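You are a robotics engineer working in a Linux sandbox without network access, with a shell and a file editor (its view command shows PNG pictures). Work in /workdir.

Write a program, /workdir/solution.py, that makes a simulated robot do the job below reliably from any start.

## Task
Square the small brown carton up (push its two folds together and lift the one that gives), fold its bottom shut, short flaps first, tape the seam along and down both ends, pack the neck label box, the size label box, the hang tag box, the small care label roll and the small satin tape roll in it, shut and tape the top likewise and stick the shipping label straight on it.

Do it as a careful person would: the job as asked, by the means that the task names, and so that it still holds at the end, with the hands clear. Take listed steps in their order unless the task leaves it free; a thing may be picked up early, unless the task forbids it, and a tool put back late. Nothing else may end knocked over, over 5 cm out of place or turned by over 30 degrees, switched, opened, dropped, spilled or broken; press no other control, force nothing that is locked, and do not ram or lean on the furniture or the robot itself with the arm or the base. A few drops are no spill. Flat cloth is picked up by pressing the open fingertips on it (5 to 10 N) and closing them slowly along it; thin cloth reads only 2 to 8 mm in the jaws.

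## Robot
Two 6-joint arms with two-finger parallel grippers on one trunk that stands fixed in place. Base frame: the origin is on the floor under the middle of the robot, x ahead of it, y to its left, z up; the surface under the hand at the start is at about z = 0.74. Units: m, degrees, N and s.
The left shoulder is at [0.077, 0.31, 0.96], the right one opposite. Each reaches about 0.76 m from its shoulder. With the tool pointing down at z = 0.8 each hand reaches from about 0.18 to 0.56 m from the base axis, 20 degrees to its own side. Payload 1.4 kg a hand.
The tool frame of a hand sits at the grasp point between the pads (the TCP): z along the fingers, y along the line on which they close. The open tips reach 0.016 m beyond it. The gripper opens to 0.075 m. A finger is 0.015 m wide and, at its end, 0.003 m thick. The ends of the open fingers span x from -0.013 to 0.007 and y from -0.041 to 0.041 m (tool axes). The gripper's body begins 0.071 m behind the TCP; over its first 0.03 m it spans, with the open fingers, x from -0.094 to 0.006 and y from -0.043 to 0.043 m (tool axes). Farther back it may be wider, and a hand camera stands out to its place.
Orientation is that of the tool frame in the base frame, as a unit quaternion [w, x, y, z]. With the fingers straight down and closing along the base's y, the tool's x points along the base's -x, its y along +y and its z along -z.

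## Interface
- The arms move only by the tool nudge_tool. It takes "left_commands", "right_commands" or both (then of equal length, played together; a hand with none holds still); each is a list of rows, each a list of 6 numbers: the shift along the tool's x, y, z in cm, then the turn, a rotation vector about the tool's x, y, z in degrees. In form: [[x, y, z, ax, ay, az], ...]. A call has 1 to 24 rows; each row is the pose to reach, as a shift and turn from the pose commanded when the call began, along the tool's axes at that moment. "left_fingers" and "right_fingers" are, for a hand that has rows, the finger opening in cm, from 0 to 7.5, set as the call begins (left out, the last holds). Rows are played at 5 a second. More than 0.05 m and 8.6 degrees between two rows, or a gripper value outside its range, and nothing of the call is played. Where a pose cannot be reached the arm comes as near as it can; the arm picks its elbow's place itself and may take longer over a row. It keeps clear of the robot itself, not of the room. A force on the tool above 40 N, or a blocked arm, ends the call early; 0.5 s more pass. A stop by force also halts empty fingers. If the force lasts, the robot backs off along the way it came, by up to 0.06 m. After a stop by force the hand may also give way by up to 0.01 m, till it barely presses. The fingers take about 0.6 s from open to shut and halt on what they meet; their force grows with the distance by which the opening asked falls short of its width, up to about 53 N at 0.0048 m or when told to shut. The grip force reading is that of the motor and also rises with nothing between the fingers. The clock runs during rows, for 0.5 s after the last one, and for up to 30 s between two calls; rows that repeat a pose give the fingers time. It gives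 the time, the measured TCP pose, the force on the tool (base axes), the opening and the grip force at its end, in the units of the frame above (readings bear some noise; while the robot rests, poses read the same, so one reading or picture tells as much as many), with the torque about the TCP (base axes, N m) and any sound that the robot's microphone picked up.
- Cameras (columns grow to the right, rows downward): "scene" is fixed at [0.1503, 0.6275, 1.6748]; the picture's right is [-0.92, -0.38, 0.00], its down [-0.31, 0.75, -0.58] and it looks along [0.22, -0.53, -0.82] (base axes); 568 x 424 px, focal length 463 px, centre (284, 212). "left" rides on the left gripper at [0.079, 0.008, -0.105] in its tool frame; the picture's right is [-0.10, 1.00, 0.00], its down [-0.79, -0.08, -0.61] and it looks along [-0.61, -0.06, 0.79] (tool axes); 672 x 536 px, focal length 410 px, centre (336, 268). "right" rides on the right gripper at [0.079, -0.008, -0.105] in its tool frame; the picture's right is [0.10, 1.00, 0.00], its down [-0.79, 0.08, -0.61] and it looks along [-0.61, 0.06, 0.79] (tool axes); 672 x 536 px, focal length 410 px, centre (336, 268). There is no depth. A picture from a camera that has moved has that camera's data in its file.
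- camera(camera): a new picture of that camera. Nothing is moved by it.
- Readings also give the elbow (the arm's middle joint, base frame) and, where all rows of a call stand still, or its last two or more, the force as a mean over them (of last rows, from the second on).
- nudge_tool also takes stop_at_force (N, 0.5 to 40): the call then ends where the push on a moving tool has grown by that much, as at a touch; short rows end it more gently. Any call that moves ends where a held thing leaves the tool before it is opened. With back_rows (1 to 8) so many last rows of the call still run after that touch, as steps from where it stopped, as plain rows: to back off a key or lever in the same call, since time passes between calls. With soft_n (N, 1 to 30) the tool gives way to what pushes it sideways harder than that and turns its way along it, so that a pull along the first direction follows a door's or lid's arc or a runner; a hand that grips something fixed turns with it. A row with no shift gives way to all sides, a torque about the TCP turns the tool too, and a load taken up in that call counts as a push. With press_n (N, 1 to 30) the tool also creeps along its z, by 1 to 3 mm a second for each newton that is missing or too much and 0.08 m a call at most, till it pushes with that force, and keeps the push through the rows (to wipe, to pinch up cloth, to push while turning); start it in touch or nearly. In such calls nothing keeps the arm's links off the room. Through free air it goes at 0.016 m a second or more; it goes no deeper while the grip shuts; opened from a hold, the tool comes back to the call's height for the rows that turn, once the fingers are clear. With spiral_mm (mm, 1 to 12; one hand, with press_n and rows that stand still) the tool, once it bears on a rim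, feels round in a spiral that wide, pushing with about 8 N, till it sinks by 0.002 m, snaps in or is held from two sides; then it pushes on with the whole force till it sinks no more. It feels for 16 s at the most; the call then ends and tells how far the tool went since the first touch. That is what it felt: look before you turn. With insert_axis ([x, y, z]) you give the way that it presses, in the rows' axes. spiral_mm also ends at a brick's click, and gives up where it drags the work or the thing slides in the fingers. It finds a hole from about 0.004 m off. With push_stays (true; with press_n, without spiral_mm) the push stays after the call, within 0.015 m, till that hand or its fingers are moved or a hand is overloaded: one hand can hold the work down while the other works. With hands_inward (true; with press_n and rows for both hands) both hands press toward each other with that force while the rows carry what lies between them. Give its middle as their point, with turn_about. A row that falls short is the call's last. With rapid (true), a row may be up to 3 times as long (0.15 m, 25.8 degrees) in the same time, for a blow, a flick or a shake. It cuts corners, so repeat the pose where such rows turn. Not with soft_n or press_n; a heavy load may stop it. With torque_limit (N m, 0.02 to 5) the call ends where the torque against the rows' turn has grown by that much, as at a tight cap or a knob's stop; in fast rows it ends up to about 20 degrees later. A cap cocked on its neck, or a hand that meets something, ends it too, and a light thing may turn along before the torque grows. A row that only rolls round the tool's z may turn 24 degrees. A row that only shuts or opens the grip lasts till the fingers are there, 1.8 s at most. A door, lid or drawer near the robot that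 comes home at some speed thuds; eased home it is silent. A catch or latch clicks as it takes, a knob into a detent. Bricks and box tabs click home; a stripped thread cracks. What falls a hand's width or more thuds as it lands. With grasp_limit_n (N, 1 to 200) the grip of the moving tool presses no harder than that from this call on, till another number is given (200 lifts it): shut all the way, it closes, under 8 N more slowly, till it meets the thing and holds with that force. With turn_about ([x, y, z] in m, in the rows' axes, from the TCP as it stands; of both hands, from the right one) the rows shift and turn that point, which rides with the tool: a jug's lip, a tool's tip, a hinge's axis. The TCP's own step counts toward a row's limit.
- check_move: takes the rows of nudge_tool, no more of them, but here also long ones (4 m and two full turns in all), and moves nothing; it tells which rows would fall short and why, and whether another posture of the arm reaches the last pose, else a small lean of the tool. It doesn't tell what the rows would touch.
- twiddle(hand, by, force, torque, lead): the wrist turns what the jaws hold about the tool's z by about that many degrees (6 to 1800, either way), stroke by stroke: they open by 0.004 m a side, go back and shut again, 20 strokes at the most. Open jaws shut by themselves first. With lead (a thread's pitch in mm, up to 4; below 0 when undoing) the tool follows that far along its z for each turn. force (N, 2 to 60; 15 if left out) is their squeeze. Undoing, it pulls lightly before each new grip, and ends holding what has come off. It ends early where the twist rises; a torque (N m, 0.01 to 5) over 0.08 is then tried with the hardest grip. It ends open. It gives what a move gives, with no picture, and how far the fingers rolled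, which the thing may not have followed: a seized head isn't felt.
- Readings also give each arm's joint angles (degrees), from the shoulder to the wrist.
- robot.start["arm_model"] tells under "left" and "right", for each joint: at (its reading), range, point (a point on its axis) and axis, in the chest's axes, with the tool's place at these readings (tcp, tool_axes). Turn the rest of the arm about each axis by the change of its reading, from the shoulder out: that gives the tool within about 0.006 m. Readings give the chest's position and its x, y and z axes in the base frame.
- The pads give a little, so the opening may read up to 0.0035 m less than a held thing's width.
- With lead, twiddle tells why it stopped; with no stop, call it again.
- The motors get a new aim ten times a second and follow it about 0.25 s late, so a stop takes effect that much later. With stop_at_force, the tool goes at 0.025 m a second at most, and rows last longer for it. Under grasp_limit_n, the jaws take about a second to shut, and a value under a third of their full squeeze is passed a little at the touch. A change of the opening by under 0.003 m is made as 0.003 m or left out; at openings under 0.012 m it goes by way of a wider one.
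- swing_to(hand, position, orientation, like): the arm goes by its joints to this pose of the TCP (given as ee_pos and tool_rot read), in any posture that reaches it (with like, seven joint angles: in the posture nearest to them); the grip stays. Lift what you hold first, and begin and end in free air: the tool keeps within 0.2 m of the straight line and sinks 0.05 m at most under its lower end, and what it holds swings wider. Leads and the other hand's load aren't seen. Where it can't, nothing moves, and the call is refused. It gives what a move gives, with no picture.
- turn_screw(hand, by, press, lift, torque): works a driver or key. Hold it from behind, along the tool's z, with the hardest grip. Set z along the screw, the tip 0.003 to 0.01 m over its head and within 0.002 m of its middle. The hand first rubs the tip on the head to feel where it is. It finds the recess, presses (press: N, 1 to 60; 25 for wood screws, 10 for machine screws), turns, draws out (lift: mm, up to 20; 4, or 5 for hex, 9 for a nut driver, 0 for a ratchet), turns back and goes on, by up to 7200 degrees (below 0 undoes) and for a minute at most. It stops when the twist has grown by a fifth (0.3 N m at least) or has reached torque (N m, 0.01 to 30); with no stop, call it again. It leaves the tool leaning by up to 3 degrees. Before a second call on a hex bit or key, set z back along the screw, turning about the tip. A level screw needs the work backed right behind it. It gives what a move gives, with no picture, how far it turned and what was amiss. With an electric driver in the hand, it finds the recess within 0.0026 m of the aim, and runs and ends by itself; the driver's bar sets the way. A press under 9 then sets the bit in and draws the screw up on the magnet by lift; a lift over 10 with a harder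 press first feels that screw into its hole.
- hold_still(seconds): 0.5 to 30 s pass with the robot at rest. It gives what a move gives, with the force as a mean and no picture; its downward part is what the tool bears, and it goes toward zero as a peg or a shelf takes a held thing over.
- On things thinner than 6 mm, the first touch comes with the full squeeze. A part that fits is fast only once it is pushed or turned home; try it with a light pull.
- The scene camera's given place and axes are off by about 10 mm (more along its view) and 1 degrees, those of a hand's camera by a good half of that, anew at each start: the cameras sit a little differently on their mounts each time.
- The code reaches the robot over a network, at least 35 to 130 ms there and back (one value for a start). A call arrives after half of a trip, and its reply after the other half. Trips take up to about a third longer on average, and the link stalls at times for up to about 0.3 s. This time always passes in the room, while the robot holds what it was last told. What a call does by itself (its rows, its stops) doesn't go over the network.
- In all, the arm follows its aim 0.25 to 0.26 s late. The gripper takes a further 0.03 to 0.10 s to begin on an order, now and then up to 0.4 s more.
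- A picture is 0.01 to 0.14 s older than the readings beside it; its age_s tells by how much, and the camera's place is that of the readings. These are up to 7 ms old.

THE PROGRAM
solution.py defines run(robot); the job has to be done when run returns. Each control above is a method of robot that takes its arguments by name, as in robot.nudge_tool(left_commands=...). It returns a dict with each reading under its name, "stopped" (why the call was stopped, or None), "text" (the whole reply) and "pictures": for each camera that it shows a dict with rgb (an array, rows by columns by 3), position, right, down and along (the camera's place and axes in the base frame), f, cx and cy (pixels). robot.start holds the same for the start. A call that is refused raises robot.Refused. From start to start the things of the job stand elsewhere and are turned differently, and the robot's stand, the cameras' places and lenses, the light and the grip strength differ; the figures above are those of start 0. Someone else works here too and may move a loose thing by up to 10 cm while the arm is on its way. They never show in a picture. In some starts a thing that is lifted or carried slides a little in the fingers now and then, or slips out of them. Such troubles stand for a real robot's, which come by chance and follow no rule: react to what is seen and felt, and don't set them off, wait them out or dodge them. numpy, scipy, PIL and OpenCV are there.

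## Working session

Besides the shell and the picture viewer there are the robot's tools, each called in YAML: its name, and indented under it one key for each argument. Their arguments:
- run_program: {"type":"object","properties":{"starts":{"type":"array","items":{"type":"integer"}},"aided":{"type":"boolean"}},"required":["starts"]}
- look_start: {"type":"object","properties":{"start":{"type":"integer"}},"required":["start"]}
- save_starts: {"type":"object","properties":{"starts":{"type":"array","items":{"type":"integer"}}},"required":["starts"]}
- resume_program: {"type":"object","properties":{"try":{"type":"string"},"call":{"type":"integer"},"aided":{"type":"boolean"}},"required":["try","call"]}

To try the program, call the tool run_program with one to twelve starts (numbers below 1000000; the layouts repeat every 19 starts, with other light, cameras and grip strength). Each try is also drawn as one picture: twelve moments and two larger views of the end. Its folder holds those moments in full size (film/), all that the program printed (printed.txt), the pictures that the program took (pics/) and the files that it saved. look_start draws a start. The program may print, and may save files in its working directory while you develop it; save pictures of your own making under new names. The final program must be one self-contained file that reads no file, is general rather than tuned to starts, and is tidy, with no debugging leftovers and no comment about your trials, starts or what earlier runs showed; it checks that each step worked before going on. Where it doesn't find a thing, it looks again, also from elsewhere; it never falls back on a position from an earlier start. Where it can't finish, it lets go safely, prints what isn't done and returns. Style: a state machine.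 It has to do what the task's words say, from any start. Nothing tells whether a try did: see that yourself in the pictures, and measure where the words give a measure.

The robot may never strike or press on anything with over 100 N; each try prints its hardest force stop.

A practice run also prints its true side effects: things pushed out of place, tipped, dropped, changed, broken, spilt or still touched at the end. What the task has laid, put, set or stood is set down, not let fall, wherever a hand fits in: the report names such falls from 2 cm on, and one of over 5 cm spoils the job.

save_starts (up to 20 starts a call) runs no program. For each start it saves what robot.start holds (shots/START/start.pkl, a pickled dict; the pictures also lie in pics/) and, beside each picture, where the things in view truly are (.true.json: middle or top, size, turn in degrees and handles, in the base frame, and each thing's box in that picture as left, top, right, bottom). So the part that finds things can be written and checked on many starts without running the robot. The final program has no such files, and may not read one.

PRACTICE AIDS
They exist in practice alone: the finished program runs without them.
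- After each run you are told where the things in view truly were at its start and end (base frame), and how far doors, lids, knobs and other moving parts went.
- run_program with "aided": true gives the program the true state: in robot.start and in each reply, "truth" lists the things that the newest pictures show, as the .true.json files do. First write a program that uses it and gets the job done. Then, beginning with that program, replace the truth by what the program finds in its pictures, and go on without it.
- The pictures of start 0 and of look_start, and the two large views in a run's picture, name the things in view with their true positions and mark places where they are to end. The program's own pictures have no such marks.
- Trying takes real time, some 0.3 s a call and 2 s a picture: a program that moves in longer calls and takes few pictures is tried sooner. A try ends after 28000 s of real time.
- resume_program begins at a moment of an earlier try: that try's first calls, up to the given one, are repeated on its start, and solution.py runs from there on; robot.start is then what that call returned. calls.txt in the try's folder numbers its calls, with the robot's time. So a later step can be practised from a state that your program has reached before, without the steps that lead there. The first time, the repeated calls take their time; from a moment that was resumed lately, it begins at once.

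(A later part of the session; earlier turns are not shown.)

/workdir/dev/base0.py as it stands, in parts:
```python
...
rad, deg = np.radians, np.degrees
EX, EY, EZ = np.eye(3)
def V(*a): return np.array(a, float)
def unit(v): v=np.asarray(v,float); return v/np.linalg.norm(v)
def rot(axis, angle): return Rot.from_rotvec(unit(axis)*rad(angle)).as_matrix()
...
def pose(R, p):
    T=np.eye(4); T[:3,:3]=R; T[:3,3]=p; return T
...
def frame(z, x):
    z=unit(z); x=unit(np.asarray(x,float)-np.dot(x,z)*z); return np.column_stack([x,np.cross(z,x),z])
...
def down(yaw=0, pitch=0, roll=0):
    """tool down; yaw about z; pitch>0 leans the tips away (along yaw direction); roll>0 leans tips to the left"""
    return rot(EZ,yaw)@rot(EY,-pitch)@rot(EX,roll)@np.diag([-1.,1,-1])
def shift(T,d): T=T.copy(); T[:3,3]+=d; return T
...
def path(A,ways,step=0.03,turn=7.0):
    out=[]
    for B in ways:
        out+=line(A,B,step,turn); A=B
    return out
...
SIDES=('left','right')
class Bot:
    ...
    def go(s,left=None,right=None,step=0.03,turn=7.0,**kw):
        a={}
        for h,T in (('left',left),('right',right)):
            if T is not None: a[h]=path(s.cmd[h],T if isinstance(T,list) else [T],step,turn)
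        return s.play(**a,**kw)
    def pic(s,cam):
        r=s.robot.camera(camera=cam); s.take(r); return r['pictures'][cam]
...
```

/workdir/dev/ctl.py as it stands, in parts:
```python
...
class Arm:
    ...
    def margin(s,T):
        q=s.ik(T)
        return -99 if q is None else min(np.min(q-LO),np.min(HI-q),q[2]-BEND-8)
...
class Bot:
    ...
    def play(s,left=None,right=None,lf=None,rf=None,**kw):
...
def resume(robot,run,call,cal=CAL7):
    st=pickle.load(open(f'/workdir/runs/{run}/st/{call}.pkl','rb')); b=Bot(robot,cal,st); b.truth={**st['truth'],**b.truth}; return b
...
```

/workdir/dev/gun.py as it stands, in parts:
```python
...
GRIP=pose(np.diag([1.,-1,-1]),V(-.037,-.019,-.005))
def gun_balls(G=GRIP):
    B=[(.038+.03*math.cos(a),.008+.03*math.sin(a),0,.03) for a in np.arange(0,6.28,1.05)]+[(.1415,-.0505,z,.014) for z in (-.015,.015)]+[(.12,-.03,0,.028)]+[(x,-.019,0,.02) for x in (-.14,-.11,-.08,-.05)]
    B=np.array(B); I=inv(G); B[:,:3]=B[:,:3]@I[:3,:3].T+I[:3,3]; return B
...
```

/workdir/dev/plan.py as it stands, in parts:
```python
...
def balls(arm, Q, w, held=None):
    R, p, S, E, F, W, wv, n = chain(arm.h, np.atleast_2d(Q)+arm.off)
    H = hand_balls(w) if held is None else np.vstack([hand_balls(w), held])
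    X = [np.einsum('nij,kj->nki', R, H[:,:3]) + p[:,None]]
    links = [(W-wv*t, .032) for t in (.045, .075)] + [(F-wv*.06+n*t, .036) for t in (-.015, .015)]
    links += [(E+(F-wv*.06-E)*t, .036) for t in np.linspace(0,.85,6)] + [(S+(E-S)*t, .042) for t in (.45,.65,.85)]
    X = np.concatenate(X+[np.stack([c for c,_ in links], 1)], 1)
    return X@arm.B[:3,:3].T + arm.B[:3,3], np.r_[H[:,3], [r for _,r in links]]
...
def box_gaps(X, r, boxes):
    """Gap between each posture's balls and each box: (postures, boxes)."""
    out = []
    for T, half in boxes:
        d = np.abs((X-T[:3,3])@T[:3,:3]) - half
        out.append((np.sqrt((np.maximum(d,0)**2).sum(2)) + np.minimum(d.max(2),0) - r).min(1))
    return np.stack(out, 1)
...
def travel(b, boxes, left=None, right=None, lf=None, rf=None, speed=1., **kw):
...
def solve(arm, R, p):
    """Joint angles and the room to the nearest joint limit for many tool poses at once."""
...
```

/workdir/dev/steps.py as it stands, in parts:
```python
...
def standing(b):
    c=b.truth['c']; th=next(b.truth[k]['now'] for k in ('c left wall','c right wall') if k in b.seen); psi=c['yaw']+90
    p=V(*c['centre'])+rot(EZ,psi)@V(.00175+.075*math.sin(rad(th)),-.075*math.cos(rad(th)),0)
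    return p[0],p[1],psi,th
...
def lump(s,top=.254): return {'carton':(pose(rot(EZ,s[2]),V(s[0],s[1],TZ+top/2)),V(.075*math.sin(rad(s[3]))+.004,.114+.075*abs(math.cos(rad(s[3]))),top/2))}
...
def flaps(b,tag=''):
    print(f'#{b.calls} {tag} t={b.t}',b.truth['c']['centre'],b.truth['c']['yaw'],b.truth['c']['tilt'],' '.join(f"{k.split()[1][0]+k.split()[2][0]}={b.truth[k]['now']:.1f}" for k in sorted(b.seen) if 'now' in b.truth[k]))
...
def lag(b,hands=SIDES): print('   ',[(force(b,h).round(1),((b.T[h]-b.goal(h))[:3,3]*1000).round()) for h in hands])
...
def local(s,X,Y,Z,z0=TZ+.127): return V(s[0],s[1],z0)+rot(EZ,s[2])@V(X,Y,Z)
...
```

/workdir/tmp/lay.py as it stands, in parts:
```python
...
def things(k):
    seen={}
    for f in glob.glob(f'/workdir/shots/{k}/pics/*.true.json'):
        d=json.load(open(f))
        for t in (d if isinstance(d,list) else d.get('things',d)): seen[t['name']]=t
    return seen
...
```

```bash
cd /workdir; cat > tmp/s3.py <<'E'
import sys; sys.path.insert(0,'/workdir/dev')
from gun import *
Z={'off':[0]*6,'mount':[0]*6,'base':[0]*6}; A=Arm('left',Z)
def best(x,half,tau,zs=(.8385,.885,.822)):
    out=[]
    for beta in range(-30,121,10):
        z=-EY*math.cos(rad(tau))+(-EZ*math.cos(rad(beta))+EX*math.sin(rad(beta)))*math.sin(rad(tau))
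        for r0 in range(0,360,10):
            R=np.array([frame(z,rot(EY,r0+r)@-EZ) for r in (0,0,45,90,135,180,180)]); p=np.array([V(x,half,h) for h in (zs[0],)+(zs[1],)*5+(zs[2],)])-R[:,:,2]*.017
            q,m=solve(A,R,p); X,r=balls(A,q,.02); g=box_gaps(X,r,list(ROOM.values())).min()
            if g>.004: out.append((round(m.min()),beta,r0,round(g*1000)))
    return max(out)
for half in (.1135,.0785):
  for x in (.34,.38,.42,.46):
    print(half,x,[(t,best(x,half,t)) for t in (4,8,12,16,20)])
E
python3 tmp/s3.py
cat > solution.py <<'E'
import sys; sys.path.insert(0,'/workdir/dev')
from gun import *
def spit(h,s,z,roll,tau=28,beta=20,out=0.):
    sg=1 if h=='left' else -1; Rz=rot(EZ,s[2]); inward=-sg*EY
    R=Rz@frame(inward*math.cos(rad(tau))+(-EZ*math.cos(rad(beta))+EX*math.sin(rad(beta)))*math.sin(rad(tau)),rot(EY,roll)@-EZ)
    return tip(R,local(s,0,sg*(.1135+out),0,z))
def run(robot):
    b=resume(robot,'047_start7',174); s=(.444,0.001,3,90); n=rot(EZ,3)@EY; z0=.865
    for roll,tau,beta,f,w in ((90,14,70,8,0),(20,14,70,8,0),(20,28,20,8,.04),(90,28,20,8,.02),(90,20,40,8,.015)):
        Q=lambda z,out=0:{h:spit(h,s,z,roll,tau,beta,out) for h in SIDES}
        print('TEST',roll,tau,beta,f,w,[round(b.arm[h].margin(Q(z0)[h])) for h in SIDES])
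        b.go(**Q(z0+.01,.03),lf=w,rf=w); b.go(**Q(z0,0),step=.007)
        b.play(**{h:[Q(z0)[h]]*3 for h in SIDES},lp=-n*f,rp=n*f)
        b.go(**Q(z0+.025),step=.013); print(b.truth['c']['centre'],b.truth['c']['tilt'])
        b.go(**Q(z0),step=.013); b.go(**Q(z0,.025),lp=[EZ*0],rp=[EZ*0],step=.01)
E
DRY=1 python3 dev/dry.py 047_start7 174 2>&1 | grep -v '^#\|^   ' | tail -12
```

```text
0.1135 0.34 [(4, (2, 50, 290, 13)), (8, (6, 50, 300, 7)), (12, (10, 40, 310, 6)), (16, (14, 40, 320, 5)), (20, (18, 30, 340, 8))]
0.1135 0.38 [(4, (2, 60, 290, 12)), (8, (6, 60, 300, 5)), (12, (10, 50, 300, 12)), (16, (14, 50, 310, 8)), (20, (18, 50, 320, 6))]
0.1135 0.42 [(4, (2, 70, 290, 11)), (8, (6, 60, 300, 5)), (12, (10, 60, 300, 8)), (16, (14, 60, 300, 12)), (20, (18, 50, 320, 6))]
0.1135 0.46 [(4, (2, 80, 290, 10)), (8, (6, 70, 290, 13)), (12, (10, 70, 300, 5)), (16, (14, 60, 300, 12)), (20, (18, 60, 310, 7))]
0.0785 0.34 [(4, (5, -10, 300, 4)), (8, (10, 20, 300, 11)), (12, (14, 30, 310, 8)), (16, (17, 20, 330, 7)), (20, (20, 20, 330, 14))]
0.0785 0.38 [(4, (6, 20, 300, 4)), (8, (10, 40, 300, 9)), (12, (14, 40, 310, 6)), (16, (18, 40, 310, 12)), (20, (22, 30, 320, 16))]
0.0785 0.42 [(4, (6, 40, 290, 14)), (8, (10, 50, 300, 7)), (12, (14, 50, 300, 12)), (16, (18, 50, 310, 8)), (20, (22, 40, 310, 18))]
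0.0785 0.46 [(4, (6, 60, 290, 12)), (8, (10, 60, 300, 5)), (12, (14, 60, 300, 8)), (16, (18, 50, 310, 8)), (20, (22, 50, 300, 22))]
dry ok, t= 42.00000000000001
TEST 90 14 70 8 0 [12, 9]
[0.367, -0.001, 0.866] 90
TEST 20 14 70 8 0 [13, 10]
[0.367, -0.001, 0.866] 90
TEST 20 28 20 8 0.04 [28, 26]
[0.367, -0.001, 0.866] 90
TEST 90 28 20 8 0.02 [26, 25]
[0.367, -0.001, 0.866] 90
TEST 90 20 40 8 0.015 [18, 16]
[0.367, -0.001, 0.866] 90
```

resume_program:
  try: "047_start7"
  call: 174
  aided: true

```text
start 7: the program ran to its end; ended at 353 s after 30 calls; force stops 0; side effects: none; picture: runs/049_start7/film.png
truly, at the start (base frame, m): small brown carton middle [0.335, -0.004, 0.742], turned -87.0 degrees; neck label box middle [0.322, 0.181, 0.757], turned -19.0 degrees; small brown carton inside top [0.29, -0.006, 0.818], turned -87.0 degrees; size label box middle [0.365, 0.431, 0.755], turned -167.0 degrees; hang tag box middle [0.584, 0.002, 0.758], turned -90.0 degrees; small care label roll middle [0.416, 0.265, 0.756], turned -94.0 degrees; small satin tape roll middle [0.654, 0.303, 0.756], turned -13.0 degrees; shipping label middle [0.667, -0.318, 0.815], turned -88.0 degrees; small brown carton front bottom flap middle [0.246, -0.008, 0.742], turned to 0.0 degrees (shut 90.0, open 0.0); small brown carton left bottom flap middle [0.248, 0.027, 0.748], turned to 0.0 degrees (shut 90.0, open 0.0); small brown carton left wall middle [0.333, 0.032, 0.748], turned to 2.0 degrees (shut 90.0, open 0.0); small brown carton back bottom flap middle [0.254, -0.158, 0.751], turned to 0.0 degrees (shut 90.0, open 0.0); small brown carton back wall middle [0.343, -0.153, 0.751], turned to 178.0 degrees (shut 90.0, open 0.0); small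 brown carton left top flap middle [0.418, 0.036, 0.748], turned to 0.0 degrees (shut 90.0, open 0.0); small brown carton front top flap middle [0.423, 0.001, 0.742], turned to 0.0 degrees (shut 90.0, open 0.0); small brown carton back top flap middle [0.431, -0.148, 0.751], turned to 0.0 degrees (shut 90.0, open 0.0)
truly, at the end (base frame, m): small brown carton middle [0.371, 0.0, 0.866], turned -85.0 degrees; neck label box middle [0.27, 0.418, 0.757], turned -10.0 degrees; size label box middle [0.365, 0.431, 0.755], turned -167.0 degrees; hang tag box middle [0.54, 0.329, 0.758], turned -28.0 degrees; small care label roll middle [0.457, 0.421, 0.756], turned -94.0 degrees; small satin tape roll middle [0.654, 0.303, 0.756], turned -13.0 degrees; shipping label middle [0.667, -0.318, 0.815], turned -88.0 degrees; small brown carton left wall middle [0.439, 0.115, 0.866], turned to 87.8 degrees (shut 90.0, open 0.0); small brown carton right wall middle [0.457, -0.108, 0.866], turned to 87.8 degrees (shut 90.0, open 0.0); small brown carton left top flap middle [0.439, 0.116, 0.782], turned to -1.0 degrees (shut 90.0, open 0.0); small brown carton right top flap middle [0.456, -0.108, 0.782], turned to 0.8 degrees (shut 90.0, open 0.0); small brown carton left bottom flap middle [0.441, 0.077, 0.913], turned to 89.8 degrees (shut 90.0, open 0.0); small brown carton right bottom flap middle [0.455, -0.07, 0.913], turned to 89.8 degrees (shut 90.0, open 0.0); small brown carton front bottom flap middle [0.409, 0.003, 0.917], turned to 90.1 degrees (shut 90.0, open 0.0); small brown carton back bottom flap middle [0.486, 0.004, 0.917], turned to 90.1 degrees (shut 90.0, open 0.0); small brown carton back wall middle [0.524, 0.007, 0.866], turned to 92.2 degrees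 (shut 90.0, open 0.0)
truly, parts that move: small brown carton front bottom flap turns from 90 (shut) to 0 (open) degrees: 0 at the start, 0 to 90.2 on the way, 90.1 at the end; small brown carton left bottom flap turns from 90 (shut) to 0 (open) degrees: 0 at the start, 0 to 89.9 on the way, 89.8 at the end; small brown carton left wall turns from 90 (shut) to 0 (open) degrees: 2 at the start, 2 to 87.9 on the way, 87.8 at the end; small brown carton back bottom flap turns from 90 (shut) to 0 (open) degrees: 0 at the start, 0 to 90.2 on the way, 90.1 at the end; small brown carton back wall turns from 90 (shut) to 0 (open) degrees: 178 at the start, 92.1 to 178 on the way, 92.2 at the end; small brown carton left top flap turns from 90 (shut) to 0 (open) degrees: 0 at the start, -1.1 to 0 on the way, -1 at the end; small brown carton front top flap turns from 90 (shut) to 0 (open) degrees: 0 at the start, 0 to 0 on the way, 0 at the end; small brown carton back top flap turns from 90 (shut) to 0 (open) degrees: 0 at the start, 0 to 0 on the way, 0 at the end
TEST 90 14 70 8 0 [12, 9]
[0.367, 0.0, 0.89] 91
TEST 20 14 70 8 0 [13, 10]
[0.369, 0.0, 0.89] 90
TEST 20 28 20 8 0.04 [28, 26]
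[0.367, -0.001, 0.866] 90
TEST 90 28 20 8 0.02 [26, 25]
[0.369, -0.001, 0.866] 90
TEST 90 20 40 8 0.015 [18, 16]
[0.376, -0.001, 0.888] 89
```

```bash
cd /workdir
cat > solution.py <<'E'
import sys; sys.path.insert(0,'/workdir/dev')
from gun import *
def spit(h,s,z,roll,tau=14,beta=55,out=0.):
    sg=1 if h=='left' else -1; Rz=rot(EZ,s[2]); inward=-sg*EY
    R=Rz@frame(inward*math.cos(rad(tau))+(-EZ*math.cos(rad(beta))+EX*math.sin(rad(beta)))*math.sin(rad(tau)),rot(EY,roll-52)@-EZ)
    return tip(R,local(s,0,sg*(.1135+out),0,z))
def run(robot):
    b=resume(robot,'047_start7',174); s=V(.444,0.001,3,90); n=rot(EZ,3)@EY; z0=.838; s2=V(.41,.035,3,90)
    Q=lambda z,r,u=0,out=0:{h:spit(h,s+(s2-s)*u,z,r,out=out) for h in SIDES}
    print([[round(b.arm[h].margin(Q(*w)[h])) for h in SIDES] for w in ((z0,0),(.885,0),(.885,90,1),(.885,180,1),(.822,180,1))])
    b.go(**Q(z0+.01,0,0,.03)); b.go(**Q(z0,0),step=.007)
    b.play(**{h:[Q(z0,0)[h]]*3 for h in SIDES},lp=-n*8,rp=n*8); flaps(b,'squeezed')
    def through(W): b.play(**{h:[Q(*w)[h] for w in W] for h in SIDES}); flaps(b,str(W[-1])); lag(b)
    through([(z,0) for z in np.linspace(z0,.885,5)[1:]])
    for r0 in (0,45,90,135): through([(.885,r,min(1,r/90)) for r in np.linspace(r0,r0+45,8)[1:]])
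    b.pic('scene'); through([(z,180,1) for z in np.linspace(.885,.822,8)[1:]])
    b.go(**Q(.822,180,1,.025),lp=[EZ*0],rp=[EZ*0],step=.01); b.pic('scene'); flaps(b,'free')
E
DRY=1 python3 dev/dry.py 047_start7 174 2>&1 | grep -v '^#\|^   ' | tail -12
```

```text
dry ok, t= 17.599999999999998
[[10, 11], [16, 11], [8, 15], [7, 13], [7, 13]]
```

resume_program:
  try: "047_start7"
  call: 174
  aided: true

```text
start 7: the program ran to its end; ended at 330 s after 14 calls; force stops 0; side effects: ship gun is still touched; picture: runs/050_start7/film.png
truly, at the start (base frame, m): small brown carton middle [0.335, -0.004, 0.742], turned -87.0 degrees; neck label box middle [0.322, 0.181, 0.757], turned -19.0 degrees; small brown carton inside top [0.29, -0.006, 0.818], turned -87.0 degrees; size label box middle [0.365, 0.431, 0.755], turned -167.0 degrees; hang tag box middle [0.584, 0.002, 0.758], turned -90.0 degrees; small care label roll middle [0.416, 0.265, 0.756], turned -94.0 degrees; small satin tape roll middle [0.654, 0.303, 0.756], turned -13.0 degrees; shipping label middle [0.667, -0.318, 0.815], turned -88.0 degrees; small brown carton front bottom flap middle [0.246, -0.008, 0.742], turned to 0.0 degrees (shut 90.0, open 0.0); small brown carton left bottom flap middle [0.248, 0.027, 0.748], turned to 0.0 degrees (shut 90.0, open 0.0); small brown carton left wall middle [0.333, 0.032, 0.748], turned to 2.0 degrees (shut 90.0, open 0.0); small brown carton back bottom flap middle [0.254, -0.158, 0.751], turned to 0.0 degrees (shut 90.0, open 0.0); small brown carton back wall middle [0.343, -0.153, 0.751], turned to 178.0 degrees (shut 90.0, open 0.0); small brown carton left top flap middle [0.418, 0.036, 0.748], turned to 0.0 degrees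 (shut 90.0, open 0.0); small brown carton front top flap middle [0.423, 0.001, 0.742], turned to 0.0 degrees (shut 90.0, open 0.0); small brown carton back top flap middle [0.431, -0.148, 0.751], turned to 0.0 degrees (shut 90.0, open 0.0)
truly, at the end (base frame, m): small brown carton middle [0.378, 0.039, 0.742], turned -88.0 degrees; neck label box middle [0.27, 0.418, 0.757], turned -10.0 degrees; small brown carton inside top [0.334, 0.037, 0.818], turned -88.0 degrees; size label box middle [0.365, 0.431, 0.755], turned -167.0 degrees; hang tag box middle [0.54, 0.329, 0.758], turned -28.0 degrees; small care label roll middle [0.457, 0.421, 0.756], turned -94.0 degrees; small satin tape roll middle [0.654, 0.303, 0.756], turned -13.0 degrees; shipping label middle [0.667, -0.318, 0.815], turned -88.0 degrees; small brown carton left wall middle [0.375, 0.148, 0.819], turned to 87.9 degrees (shut 90.0, open 0.0); small brown carton right wall middle [0.381, -0.076, 0.819], turned to 87.9 degrees (shut 90.0, open 0.0); small brown carton right top flap middle [0.466, -0.073, 0.818], turned to 0.8 degrees (shut 90.0, open 0.0); small brown carton left top flap middle [0.46, 0.151, 0.819], turned to -1.0 degrees (shut 90.0, open 0.0); small brown carton left bottom flap middle [0.329, 0.108, 0.817], turned to 89.8 degrees (shut 90.0, open 0.0); small brown carton right bottom flap middle [0.333, -0.039, 0.82], turned to 89.8 degrees (shut 90.0, open 0.0); small brown carton back wall middle [0.378, 0.033, 0.895], turned to 92.1 degrees (shut 90.0, open 0.0); small brown carton back top flap middle [0.467, 0.036, 0.895], turned to 1.2 degrees (shut 90.0, open 0.0)
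truly, parts that move: small brown carton front bottom flap turns from 90 (shut) to 0 (open) degrees: 0 at the start, 0 to 90.2 on the way, 90.2 at the end; small brown carton left bottom flap turns from 90 (shut) to 0 (open) degrees: 0 at the start, 0 to 89.9 on the way, 89.8 at the end; small brown carton left wall turns from 90 (shut) to 0 (open) degrees: 2 at the start, 2 to 87.9 on the way, 87.9 at the end; small brown carton back bottom flap turns from 90 (shut) to 0 (open) degrees: 0 at the start, 0 to 90.2 on the way, 90.1 at the end; small brown carton back wall turns from 90 (shut) to 0 (open) degrees: 178 at the start, 92.1 to 178 on the way, 92.1 at the end; small brown carton left top flap turns from 90 (shut) to 0 (open) degrees: 0 at the start, -1.1 to 0 on the way, -1 at the end; small brown carton front top flap turns from 90 (shut) to 0 (open) degrees: 0 at the start, 0 to 0 on the way, 0 at the end; small brown carton back top flap turns from 90 (shut) to 0 (open) degrees: 0 at the start, 0 to 1.2 on the way, 1.2 at the end
[[10, 11], [16, 11], [8, 15], [7, 13], [7, 13]]
#177 squeezed t=315.1 [0.368, 0.001, 0.866] -87.0 90 bw=92.1 fb=90.2 lb=89.9 lt=-1.1 lw=87.9 rb=89.9 rt=0.8 rw=87.9
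#178 (np.float64(0.885), 0) t=316.4 [0.369, 0.001, 0.912] -86.0 91 bw=92.1 fb=90.2 lb=89.9 lt=-1.1 lw=87.9 rb=89.9 rt=0.8 rw=87.9
    [(array([-2. , -4.8,  0.5]), array([-1., -2., -2.])), (array([-1.4,  5.4,  0.5]), array([-0.,  4., -4.]))]
#179 (0.885, np.float64(45.0), np.float64(0.5)) t=318.4 [0.398, 0.023, 0.958] -88.0 136 bw=92.1 fb=90.2 lb=89.9 lt=-1.1 lw=87.9 rb=89.9 rt=0.8 rw=87.9
    [(array([-1.5, -5.7, -0.1]), array([ 2., -1., -3.])), (array([-1.1,  4.6, -0.5]), array([-6.,  6., -3.]))]
#180 (0.885, np.float64(90.0), 1) t=320.6 [0.473, 0.04, 0.937] -89.0 155 bb=90.2 bw=92.1 fb=90.2 lb=89.9 lt=-1.1 lw=87.9 rb=89.9 rt=0.8 rw=87.9
    [(array([-0.4, -5. ,  1.4]), array([-1., -3., -4.])), (array([-0.9,  4.2, -0.2]), array([-5.,  5., -4.]))]
#181 (0.885, np.float64(135.0), 1) t=322.7 [0.485, 0.042, 0.828] -90.0 79 bb=90.1 bw=92.1 fb=90.2 lb=89.9 lt=-1.1 lw=87.9 rb=89.9 rt=0.8 rw=87.9
    [(array([-2. , -6. , -0.9]), array([ 2., -1., -2.])), (array([-1.5,  4.4, -1.1]), array([-2.,  4., -7.]))]
#182 (0.885, np.float64(180.0), 1) t=324.9 [0.428, 0.04, 0.791] -90.0 34 bb=90.1 bw=92.1 lb=89.9 lt=-1.1 lw=87.9 rb=89.9 rt=0.8 rw=87.9
    [(array([-1.2, -5.6, -0.2]), array([-1., -2., -3.])), (array([-0.3,  6.5,  0.2]), array([-2.,  2., -7.]))]
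  >184 ['the right wrist leant on something, up to 11 N', 'stopped in row 7 (right hand): the arm was blocked (hand on something outside); the commanded pose is now the measured one']
#186 (np.float64(0.822), 180, 1) t=328.9 [0.38, 0.035, 0.746] -88.0 2 bb=90.1 bw=92.1 fb=90.2 lb=89.8 lt=-1.0 lw=87.9 rb=89.8 rt=0.8 rw=87.9
    [(array([-0.2,  0.1, -0.2]), array([0., 0., 0.])), (array([-0., -0., -0.]), array([0., 0., 0.]))]
  >187 ['the right wrist leant on something, up to 5 N']
#188 free t=330.1 [0.378, 0.039, 0.742] -88.0 0 bw=92.1 fb=90.2 lb=89.8 lt=-1.0 lw=87.9 rb=89.8 rt=0.8 rw=87.9
```

```bash
cd /workdir
python3 tmp/lay.py; python3 - <<'E'
import sys; sys.path.insert(0,'/workdir/tmp')
from lay import *
for k in range(19):
    T=things(k); f=lambda n:(f"{T[n]['centre'][0]:.2f},{T[n]['centre'][1]:+.2f},{T[n]['yaw']:+4.0f}" if n in T else '      -        ')
    print(f'{k:2}',' | '.join(f(n) for n in ('small brown carton','red tape gun','shipping label','neck label box','size label box','hang tag box','small care label roll','small satin tape roll')))
E
```

```text
 0 0.39,-0.10, -87 |       -         | 0.74,-0.40, -77 | 0.60,-0.10, +15 | 0.47,+0.23,  -1 | 0.55,+0.07,  -7 | 0.40,+0.11, +32 | 0.62,+0.15, -75
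 1 0.26,-0.20,-116 |       -         | 0.19,-0.53,-156 | 0.32,+0.02, +42 | 0.42,+0.10,  +9 | 0.43,-0.31,-178 | 0.56,-0.11, -15 | 0.51,-0.24, -67
 2 0.46,+0.01,-100 |       -         | 0.70,-0.26, -77 | 0.52,+0.24, +44 | 0.35,+0.35,-109 | 0.47,+0.44,+141 | 0.39,+0.23,-144 | 0.63,+0.28, -70
 3 0.42,-0.01, -90 |       -         | 0.58,-0.34, -90 | 0.30,+0.38,-133 | 0.32,+0.21, +57 | 0.49,+0.14,  -1 | 0.59,+0.23,+124 | 0.61,-0.02, -65
 4 0.30,+0.10, -68 |       -         | 0.55,-0.24,-111 |       -         | 0.30,+0.37,-107 | 0.46,+0.34,-160 | 0.42,+0.50, +71 | 0.55,+0.18,  +5
 5 0.44,-0.13, -74 |       -         | 0.63,-0.40,-117 | 0.51,+0.10, +74 | 0.60,+0.04, -98 | 0.53,+0.25,  +2 | 0.40,+0.09, -67 | 0.36,+0.18,-109
 6 0.34,+0.01,-123 |       -         | 0.50,-0.22, -92 | 0.41,+0.20, -78 | 0.21,+0.43, -60 | 0.43,+0.45, -14 | 0.39,+0.33, -14 | 0.25,+0.28,+135
 7 0.34,-0.00, -87 |       -         | 0.67,-0.32, -88 | 0.32,+0.18, -19 | 0.36,+0.43,-167 | 0.58,+0.00, -90 | 0.42,+0.27, -94 | 0.65,+0.30, -13
 8 0.47,-0.07, -94 |       -         | 0.79,-0.37, -92 | 0.45,+0.21, -88 | 0.70,+0.23,+112 | 0.73,-0.07, +53 | 0.53,+0.10,+179 | 0.64,+0.06, +59
 9 0.35,+0.05, -92 |       -         | 0.65,-0.27, -98 | 0.33,+0.41,-146 | 0.58,+0.44,-122 | 0.46,+0.24,+116 | 0.35,+0.28, -72 | 0.45,+0.37,-168
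10 0.37,-0.03, -82 |       -         | 0.60,-0.30, -93 | 0.34,+0.21, +81 | 0.22,+0.18, -72 | 0.52,+0.12,-171 |       -         | 0.49,+0.37, +29
11 0.42,-0.08, -86 | 0.38,-0.49, -11 | 0.60,-0.41,-103 | 0.56,+0.24, +61 | 0.27,+0.25,-112 | 0.35,+0.12, +98 | 0.39,+0.28,+178 | 0.52,+0.11, +46
12 0.32,+0.01, -71 |       -         | 0.51,-0.29, -72 | 0.35,+0.20,+178 | 0.28,+0.33,  +1 | 0.27,+0.42,+157 | 0.53,+0.15, +29 | 0.44,+0.35,-160
13       -         |       -         | 0.70,-0.25,-104 | 0.48,+0.26,+143 | 0.51,+0.42,+114 | 0.63,+0.24,+171 | 0.67,+0.10,-109 | 0.37,+0.34, +92
14 0.40,+0.01, -87 |       -         | 0.67,-0.23,-107 | 0.38,+0.35,+173 | 0.62,+0.16,-144 | 0.66,+0.04, +31 | 0.62,+0.35, -60 | 0.44,+0.22,-117
15 0.46,+0.05,-103 |       -         | 0.67,-0.21,-105 | 0.45,+0.32, -94 | 0.48,+0.48, +13 | 0.33,+0.33,  -5 | 0.56,+0.23, -81 | 0.57,+0.35, -72
16 0.47,-0.03, -83 |       -         | 0.65,-0.32, -63 | 0.50,+0.18,-170 | 0.69,+0.25,+117 | 0.34,+0.27, +54 | 0.39,+0.15, -14 | 0.66,+0.11,  +9
17 0.39,+0.01, -64 |       -         | 0.52,-0.36,-112 | 0.36,+0.34,-123 | 0.22,+0.21,-110 | 0.33,+0.20, -53 | 0.57,+0.10,-126 | 0.44,+0.22, -14
18 0.33,+0.00, -96 |       -         | 0.51,-0.27, -68 | 0.39,+0.38,+164 | 0.41,+0.23,+143 | 0.24,+0.20, -70 | 0.56,+0.42,-103 | 0.53,+0.32,+172
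```

View /workdir/tmp/m.png

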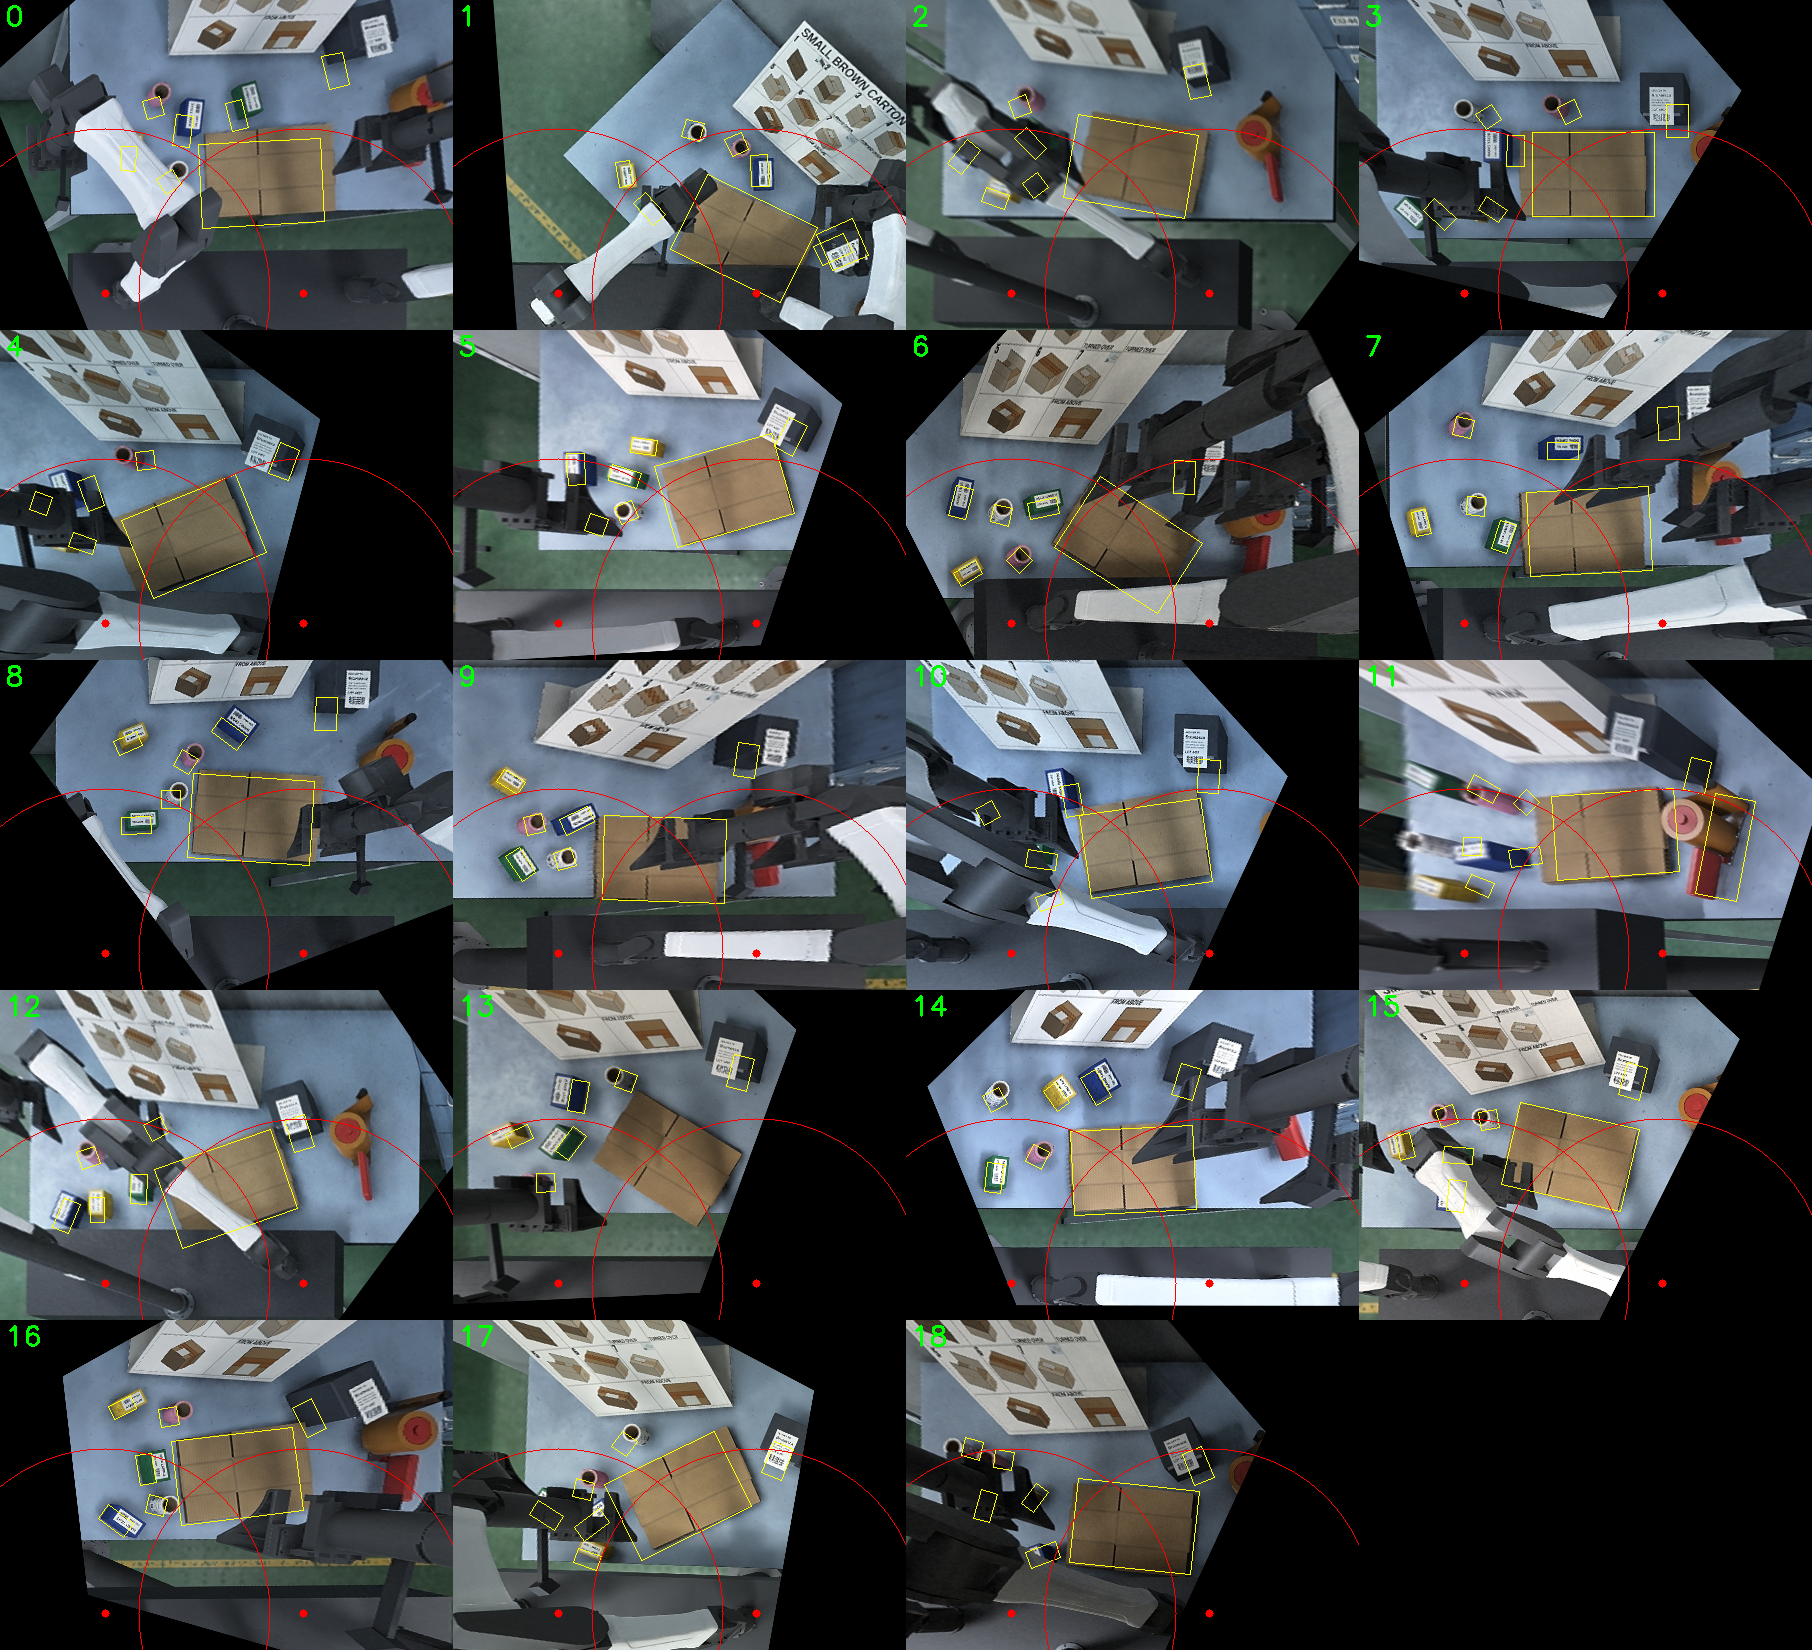

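```bash
cd /workdir
cat >> dev/gun.py <<'E'
def spit(h,s,z,roll,tau=15,beta=55,out=0.):
    sg=1 if h=='left' else -1; Rz=rot(EZ,s[2]); inward=-sg*EY
    R=Rz@frame(inward*math.cos(rad(tau))+(-EZ*math.cos(rad(beta))+EX*math.sin(rad(beta)))*math.sin(rad(tau)),rot(EY,roll-60)@-EZ)
    return tip(R,local(s,0,sg*(.1135+out),0,z))
def cage(h,s,out=0.,up=0.,w=.05,d=.02,top=.921):
    sg=1 if h=='left' else -1; inward=sg*unit(V(1,-1,0))
    p=local(s,*(V(-.0785*sg,.1135*sg,0)+inward*(w/2-.004-.4*d-out)+EZ*(up-d)),top)
    az=deg(math.atan2(p[1]-.3*sg,p[0]-.06)); return tip(rot(rot(EZ,az)@-EY,22)@down(s[2]-45),p)
E
cat > solution.py <<'E'
import sys; sys.path.insert(0,'/workdir/dev')
from gun import *
def run(robot):
    b=resume(robot,'046_start7',161); arm=b.arm['right']; arm.held=gun_balls(); arm.load=(.45,V(.062,-.01,0)); b.fix=V(.002,.002,.007)
    s=V(.407,-.017,46,90); B={**things(b),**lump(s,.181)}; B.pop('red tape gun')
    G2=pose(rot(EZ,55),V(.43,-.48,.769)); T=G2@GRIP; print(arm.margin(T))
    travel(b,B,right=shift(T,EZ*.06)); b.go(right=shift(T,EZ*.003),step=.01); arm.load=None; b.play(right=[T]*2); b.play(right=[T]*3,rf=.05); b.go(right=shift(T,EZ*.07)); arm.held=None
    B['gun']=(G2,V(.155,.063,.03)); s1=V(.39,.01,0,90); P=lambda q,**k:{h:cage(h,q,**k) for h in SIDES}; n=lambda q:rot(EZ,q[2])@unit(V(1,-1,0))
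    print([[round(b.arm[h].margin(P(q,**k)[h])) for h in SIDES] for q in (s,s1) for k in ({},dict(out=.015,up=.04))])
    travel(b,B,**P(s,out=.015,up=.04),lf=.05,rf=.05); b.go(**{h:[P(s,out=.015)[h],P(s)[h]] for h in SIDES},step=.012)
    b.play(**{h:[P(s)[h]]*2 for h in SIDES},lp=n(s)*2.5,rp=-n(s)*2.5); flaps(b,'caged'); lag(b)
    W=[s+(s1-s)*t for t in np.linspace(0,1,11)[1:]]
    b.play(**{h:[P(q)[h] for q in W] for h in SIDES},lp=[n(q)*2.5 for q in W],rp=[-n(q)*2.5 for q in W]); flaps(b,'turned'); lag(b)
    b.go(**{h:[P(s1,out=.015)[h],P(s1,out=.015,up=.04)[h]] for h in SIDES},lp=[EZ*0],rp=[EZ*0],step=.015); b.pic('scene'); flaps(b,'free')
    s=standing(b) if not os.environ.get('DRY') else s1; print(s); B.update(lump(s,.181)); z0=.846; z1=.814; n=rot(EZ,s[2])@EY
    Q=lambda z,r,out=0:{h:spit(h,s,z,r,out=out) for h in SIDES}
    print([[round(b.arm[h].margin(Q(z,r)[h])) for h in SIDES] for z,r in ((z0,0),(.89,0),(.89,90),(.89,175),(z1,160))])
    travel(b,B,**Q(z0,0,.02),lf=0,rf=0); b.go(**Q(z0,0),step=.007)
    b.play(**{h:[Q(z0,0)[h]]*3 for h in SIDES},lp=-n*13,rp=n*13); flaps(b,'squeezed')
    def through(W): b.play(**{h:[Q(*w)[h] for w in W] for h in SIDES}); flaps(b,str(W[-1])); lag(b)
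    through([(z,0) for z in np.linspace(z0,.89,5)[1:]])
    for r0 in (0,55,110): through([(.89,r) for r in np.linspace(r0,r0+55,9)[1:]])
    through([(z,165) for z in np.linspace(.89,z1,9)[1:]])
    b.go(**Q(z1+.005,160,.025),lp=[EZ*0],rp=[EZ*0],step=.01); b.pic('scene'); flaps(b,'free')
E
DRY=1 python3 dev/dry.py 046_start7 161 2>&1 | grep -v '^#\|^   ' | tail -12
```

```text
29.958347961275265
[[54, 20], [45, -99], [53, 46], [43, 37]]
Traceback (most recent call last):
  File "/workdir/dev/dry.py", line 32, in <module>
  File "/workdir/solution.py", line 10, in run
  File "/workdir/dev/plan.py", line 92, in travel
RuntimeError: right unreachable None
```

```bash
cd /workdir; python3 - <<'E'
s=open('dev/gun.py').read()
s=s.replace("w/2-.004-.4*d-out","w/2-.004-(.4 if sg>0 else .5)*d-out").replace("rot(rot(EZ,az)@-EY,22)","rot(rot(EZ,az)@-EY,22 if sg>0 else 31)")
open('dev/gun.py','w').write(s)
E
DRY=1 python3 dev/dry.py 046_start7 161 2>&1 | grep -v '^#\|^   ' | tail -12
```

```text
dry ok, t= 43.20000000000002
29.958347961275265
[[54, 45], [45, 28], [53, 52], [43, 52]]
[ 0.39  0.01  0.   90.  ]
[[12, 13], [12, 18], [10, 16], [9, 14], [9, 14]]
```

resume_program:
  try: "046_start7"
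  call: 161
  aided: true

```text
start 7: the program ran to its end; ended at 328 s after 22 calls; force stops 0; side effects: none; picture: runs/051_start7/film.png
truly, at the start (base frame, m): small brown carton middle [0.335, -0.004, 0.742], turned -87.0 degrees; neck label box middle [0.322, 0.181, 0.757], turned -19.0 degrees; small brown carton inside top [0.29, -0.006, 0.818], turned -87.0 degrees; size label box middle [0.365, 0.431, 0.755], turned -167.0 degrees; hang tag box middle [0.584, 0.002, 0.758], turned -90.0 degrees; small care label roll middle [0.416, 0.265, 0.756], turned -94.0 degrees; small satin tape roll middle [0.654, 0.303, 0.756], turned -13.0 degrees; shipping label middle [0.667, -0.318, 0.815], turned -88.0 degrees; small brown carton front bottom flap middle [0.246, -0.008, 0.742], turned to 0.0 degrees (shut 90.0, open 0.0); small brown carton left bottom flap middle [0.248, 0.027, 0.748], turned to 0.0 degrees (shut 90.0, open 0.0); small brown carton left wall middle [0.333, 0.032, 0.748], turned to 2.0 degrees (shut 90.0, open 0.0); small brown carton back bottom flap middle [0.254, -0.158, 0.751], turned to 0.0 degrees (shut 90.0, open 0.0); small brown carton back wall middle [0.343, -0.153, 0.751], turned to 178.0 degrees (shut 90.0, open 0.0); small brown carton left top flap middle [0.418, 0.036, 0.748], turned to 0.0 degrees (shut 90.0, open 0.0); small brown carton front top flap middle [0.423, 0.001, 0.742], turned to 0.0 degrees (shut 90.0, open 0.0); small brown carton back top flap middle [0.431, -0.148, 0.751], turned to 0.0 degrees (shut 90.0, open 0.0)
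truly, at the end (base frame, m): small brown carton middle [0.472, 0.005, 0.792], turned -95.0 degrees; neck label box middle [0.27, 0.418, 0.757], turned -10.0 degrees; size label box middle [0.365, 0.431, 0.755], turned -167.0 degrees; hang tag box middle [0.54, 0.329, 0.758], turned -28.0 degrees; small care label roll middle [0.457, 0.421, 0.756], turned -94.0 degrees; small satin tape roll middle [0.654, 0.303, 0.756], turned -13.0 degrees; shipping label middle [0.667, -0.318, 0.815], turned -88.0 degrees; small brown carton left wall middle [0.405, 0.121, 0.792], turned to 87.9 degrees (shut 90.0, open 0.0); small brown carton right wall middle [0.385, -0.102, 0.792], turned to 87.9 degrees (shut 90.0, open 0.0); small brown carton left top flap middle [0.405, 0.121, 0.877], turned to -1.1 degrees (shut 90.0, open 0.0); small brown carton right top flap middle [0.385, -0.102, 0.877], turned to 0.8 degrees (shut 90.0, open 0.0); small brown carton left bottom flap middle [0.403, 0.083, 0.746], turned to 89.9 degrees (shut 90.0, open 0.0); small brown carton right bottom flap middle [0.387, -0.064, 0.746], turned to 89.9 degrees (shut 90.0, open 0.0); small brown carton back wall middle [0.318, 0.014, 0.792], turned to 92.1 degrees (shut 90.0, open 0.0); small brown carton back bottom flap middle [0.356, 0.01, 0.742], turned to 90.1 degrees (shut 90.0, open 0.0); small brown carton front bottom flap middle [0.434, 0.008, 0.742], turned to 90.2 degrees (shut 90.0, open 0.0)
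truly, parts that move: small brown carton front bottom flap turns from 90 (shut) to 0 (open) degrees: 0 at the start, 0 to 90.2 on the way, 90.2 at the end; small brown carton left bottom flap turns from 90 (shut) to 0 (open) degrees: 0 at the start, 0 to 89.9 on the way, 89.9 at the end; small brown carton left wall turns from 90 (shut) to 0 (open) degrees: 2 at the start, 2 to 87.9 on the way, 87.9 at the end; small brown carton back bottom flap turns from 90 (shut) to 0 (open) degrees: 0 at the start, 0 to 90.2 on the way, 90.1 at the end; small brown carton back wall turns from 90 (shut) to 0 (open) degrees: 178 at the start, 92.1 to 178 on the way, 92.1 at the end; small brown carton left top flap turns from 90 (shut) to 0 (open) degrees: 0 at the start, -1.1 to 0 on the way, -1.1 at the end; small brown carton front top flap turns from 90 (shut) to 0 (open) degrees: 0 at the start, 0 to 0.7 on the way, 0.7 at the end; small brown carton back top flap turns from 90 (shut) to 0 (open) degrees: 0 at the start, 0 to 1.7 on the way, 0.7 at the end
29.958347961275265
[[54, 45], [45, 28], [53, 52], [43, 52]]
#170 caged t=302.9 [0.35, -0.07, 0.866] -46.0 90 bb=90.2 bt=1.0 bw=92.1 fb=90.2 lb=89.9 lt=-1.1 lw=87.9
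    [(array([ 2.6, -0.7, -0. ]), array([-1.,  3., -1.])), (array([-4. , -1.5,  2.2]), array([ 3.,  3., -5.]))]
#171 turned t=305.5 [0.311, 0.012, 0.866] -92.0 90 bb=90.2 bt=0.8 bw=92.1 fb=90.2 lb=89.9 lt=-1.1 lw=87.9
    [(array([ 2.1, -1.2, -0.8]), array([-0., -2.,  1.])), (array([-1.9,  1.6,  1. ]), array([-2., -2., -5.]))]
#173 free t=306.9 [0.312, 0.014, 0.866] -93.0 90 bb=90.2 bt=0.8 bw=92.1 fb=90.2 ft=0.6 lb=89.9 lt=-1.1 lw=87.9
(np.float64(0.3884506815916282), np.float64(0.007241339811591734), -3.0, 87.9)
[[10, 5], [9, 16], [8, 18], [7, 16], [7, 16]]
#176 squeezed t=315.7 [0.312, 0.015, 0.867] -93.0 90 bb=90.2 bt=0.8 bw=92.1 fb=90.2 ft=0.6 lb=89.9 lt=-1.1 lw=87.9
#177 (np.float64(0.89), 0) t=317.1 [0.311, 0.018, 0.909] -94.0 90 bb=90.2 bt=0.7 bw=92.1 fb=90.2 ft=0.7 lb=89.9 lt=-1.1 lw=87.9
    [(array([-2.4, -9.5,  0. ]), array([-2., -3.,  1.])), (array([-0.9,  9.7, -1.5]), array([-5.,  4., -3.]))]
#178 (0.89, np.float64(55.0)) t=319.7 [0.367, 0.012, 0.963] -93.0 146 bb=90.2 bt=0.7 bw=92.1 fb=90.2 ft=0.7 lb=89.9 lt=-1.1 lw=87.9
    [(array([-2.9, -8.6, -0.5]), array([-3., -4., -1.])), (array([-2. ,  7.6,  0.7]), array([-1.,  4., -5.]))]
#179 (0.89, np.float64(110.0)) t=322.0 [0.44, 0.006, 0.95] -95.0 160 bb=90.2 bt=0.7 bw=92.1 fb=90.2 ft=0.7 lb=89.9 lt=-1.1 lw=87.9
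    [(array([-2.1, -8.8,  0.5]), array([ 0., -4., -0.])), (array([-0.8,  7.6,  0.3]), array([-5.,  5., -7.]))]
#180 (0.89, np.float64(165.0)) t=324.4 [0.473, 0.004, 0.88] -96.0 105 bb=90.1 bt=0.7 bw=92.1 fb=90.2 ft=0.7 lb=89.9 lt=-1.1 lw=87.9
    [(array([ -1.3, -11.1,   0.9]), array([ 1., -2., -4.])), (array([0.6, 8.8, 0.1]), array([-7.,  5., -6.]))]
#181 (np.float64(0.814), 165) t=326.6 [0.472, 0.005, 0.792] -95.0 90 bb=90.1 bt=0.7 bw=92.1 fb=90.2 ft=0.7 lb=89.9 lt=-1.1 lw=87.9
    [(array([-4.3, -8.5, -4.1]), array([ 3., -3.,  6.])), (array([-0.5,  8.9, -5.7]), array([-1.,  5.,  8.]))]
#183 free t=327.8 [0.472, 0.005, 0.792] -95.0 90 bb=90.1 bt=0.7 bw=92.1 fb=90.2 lb=89.9 lt=-1.1 lw=87.9 rb=89.9 rw=87.9
```

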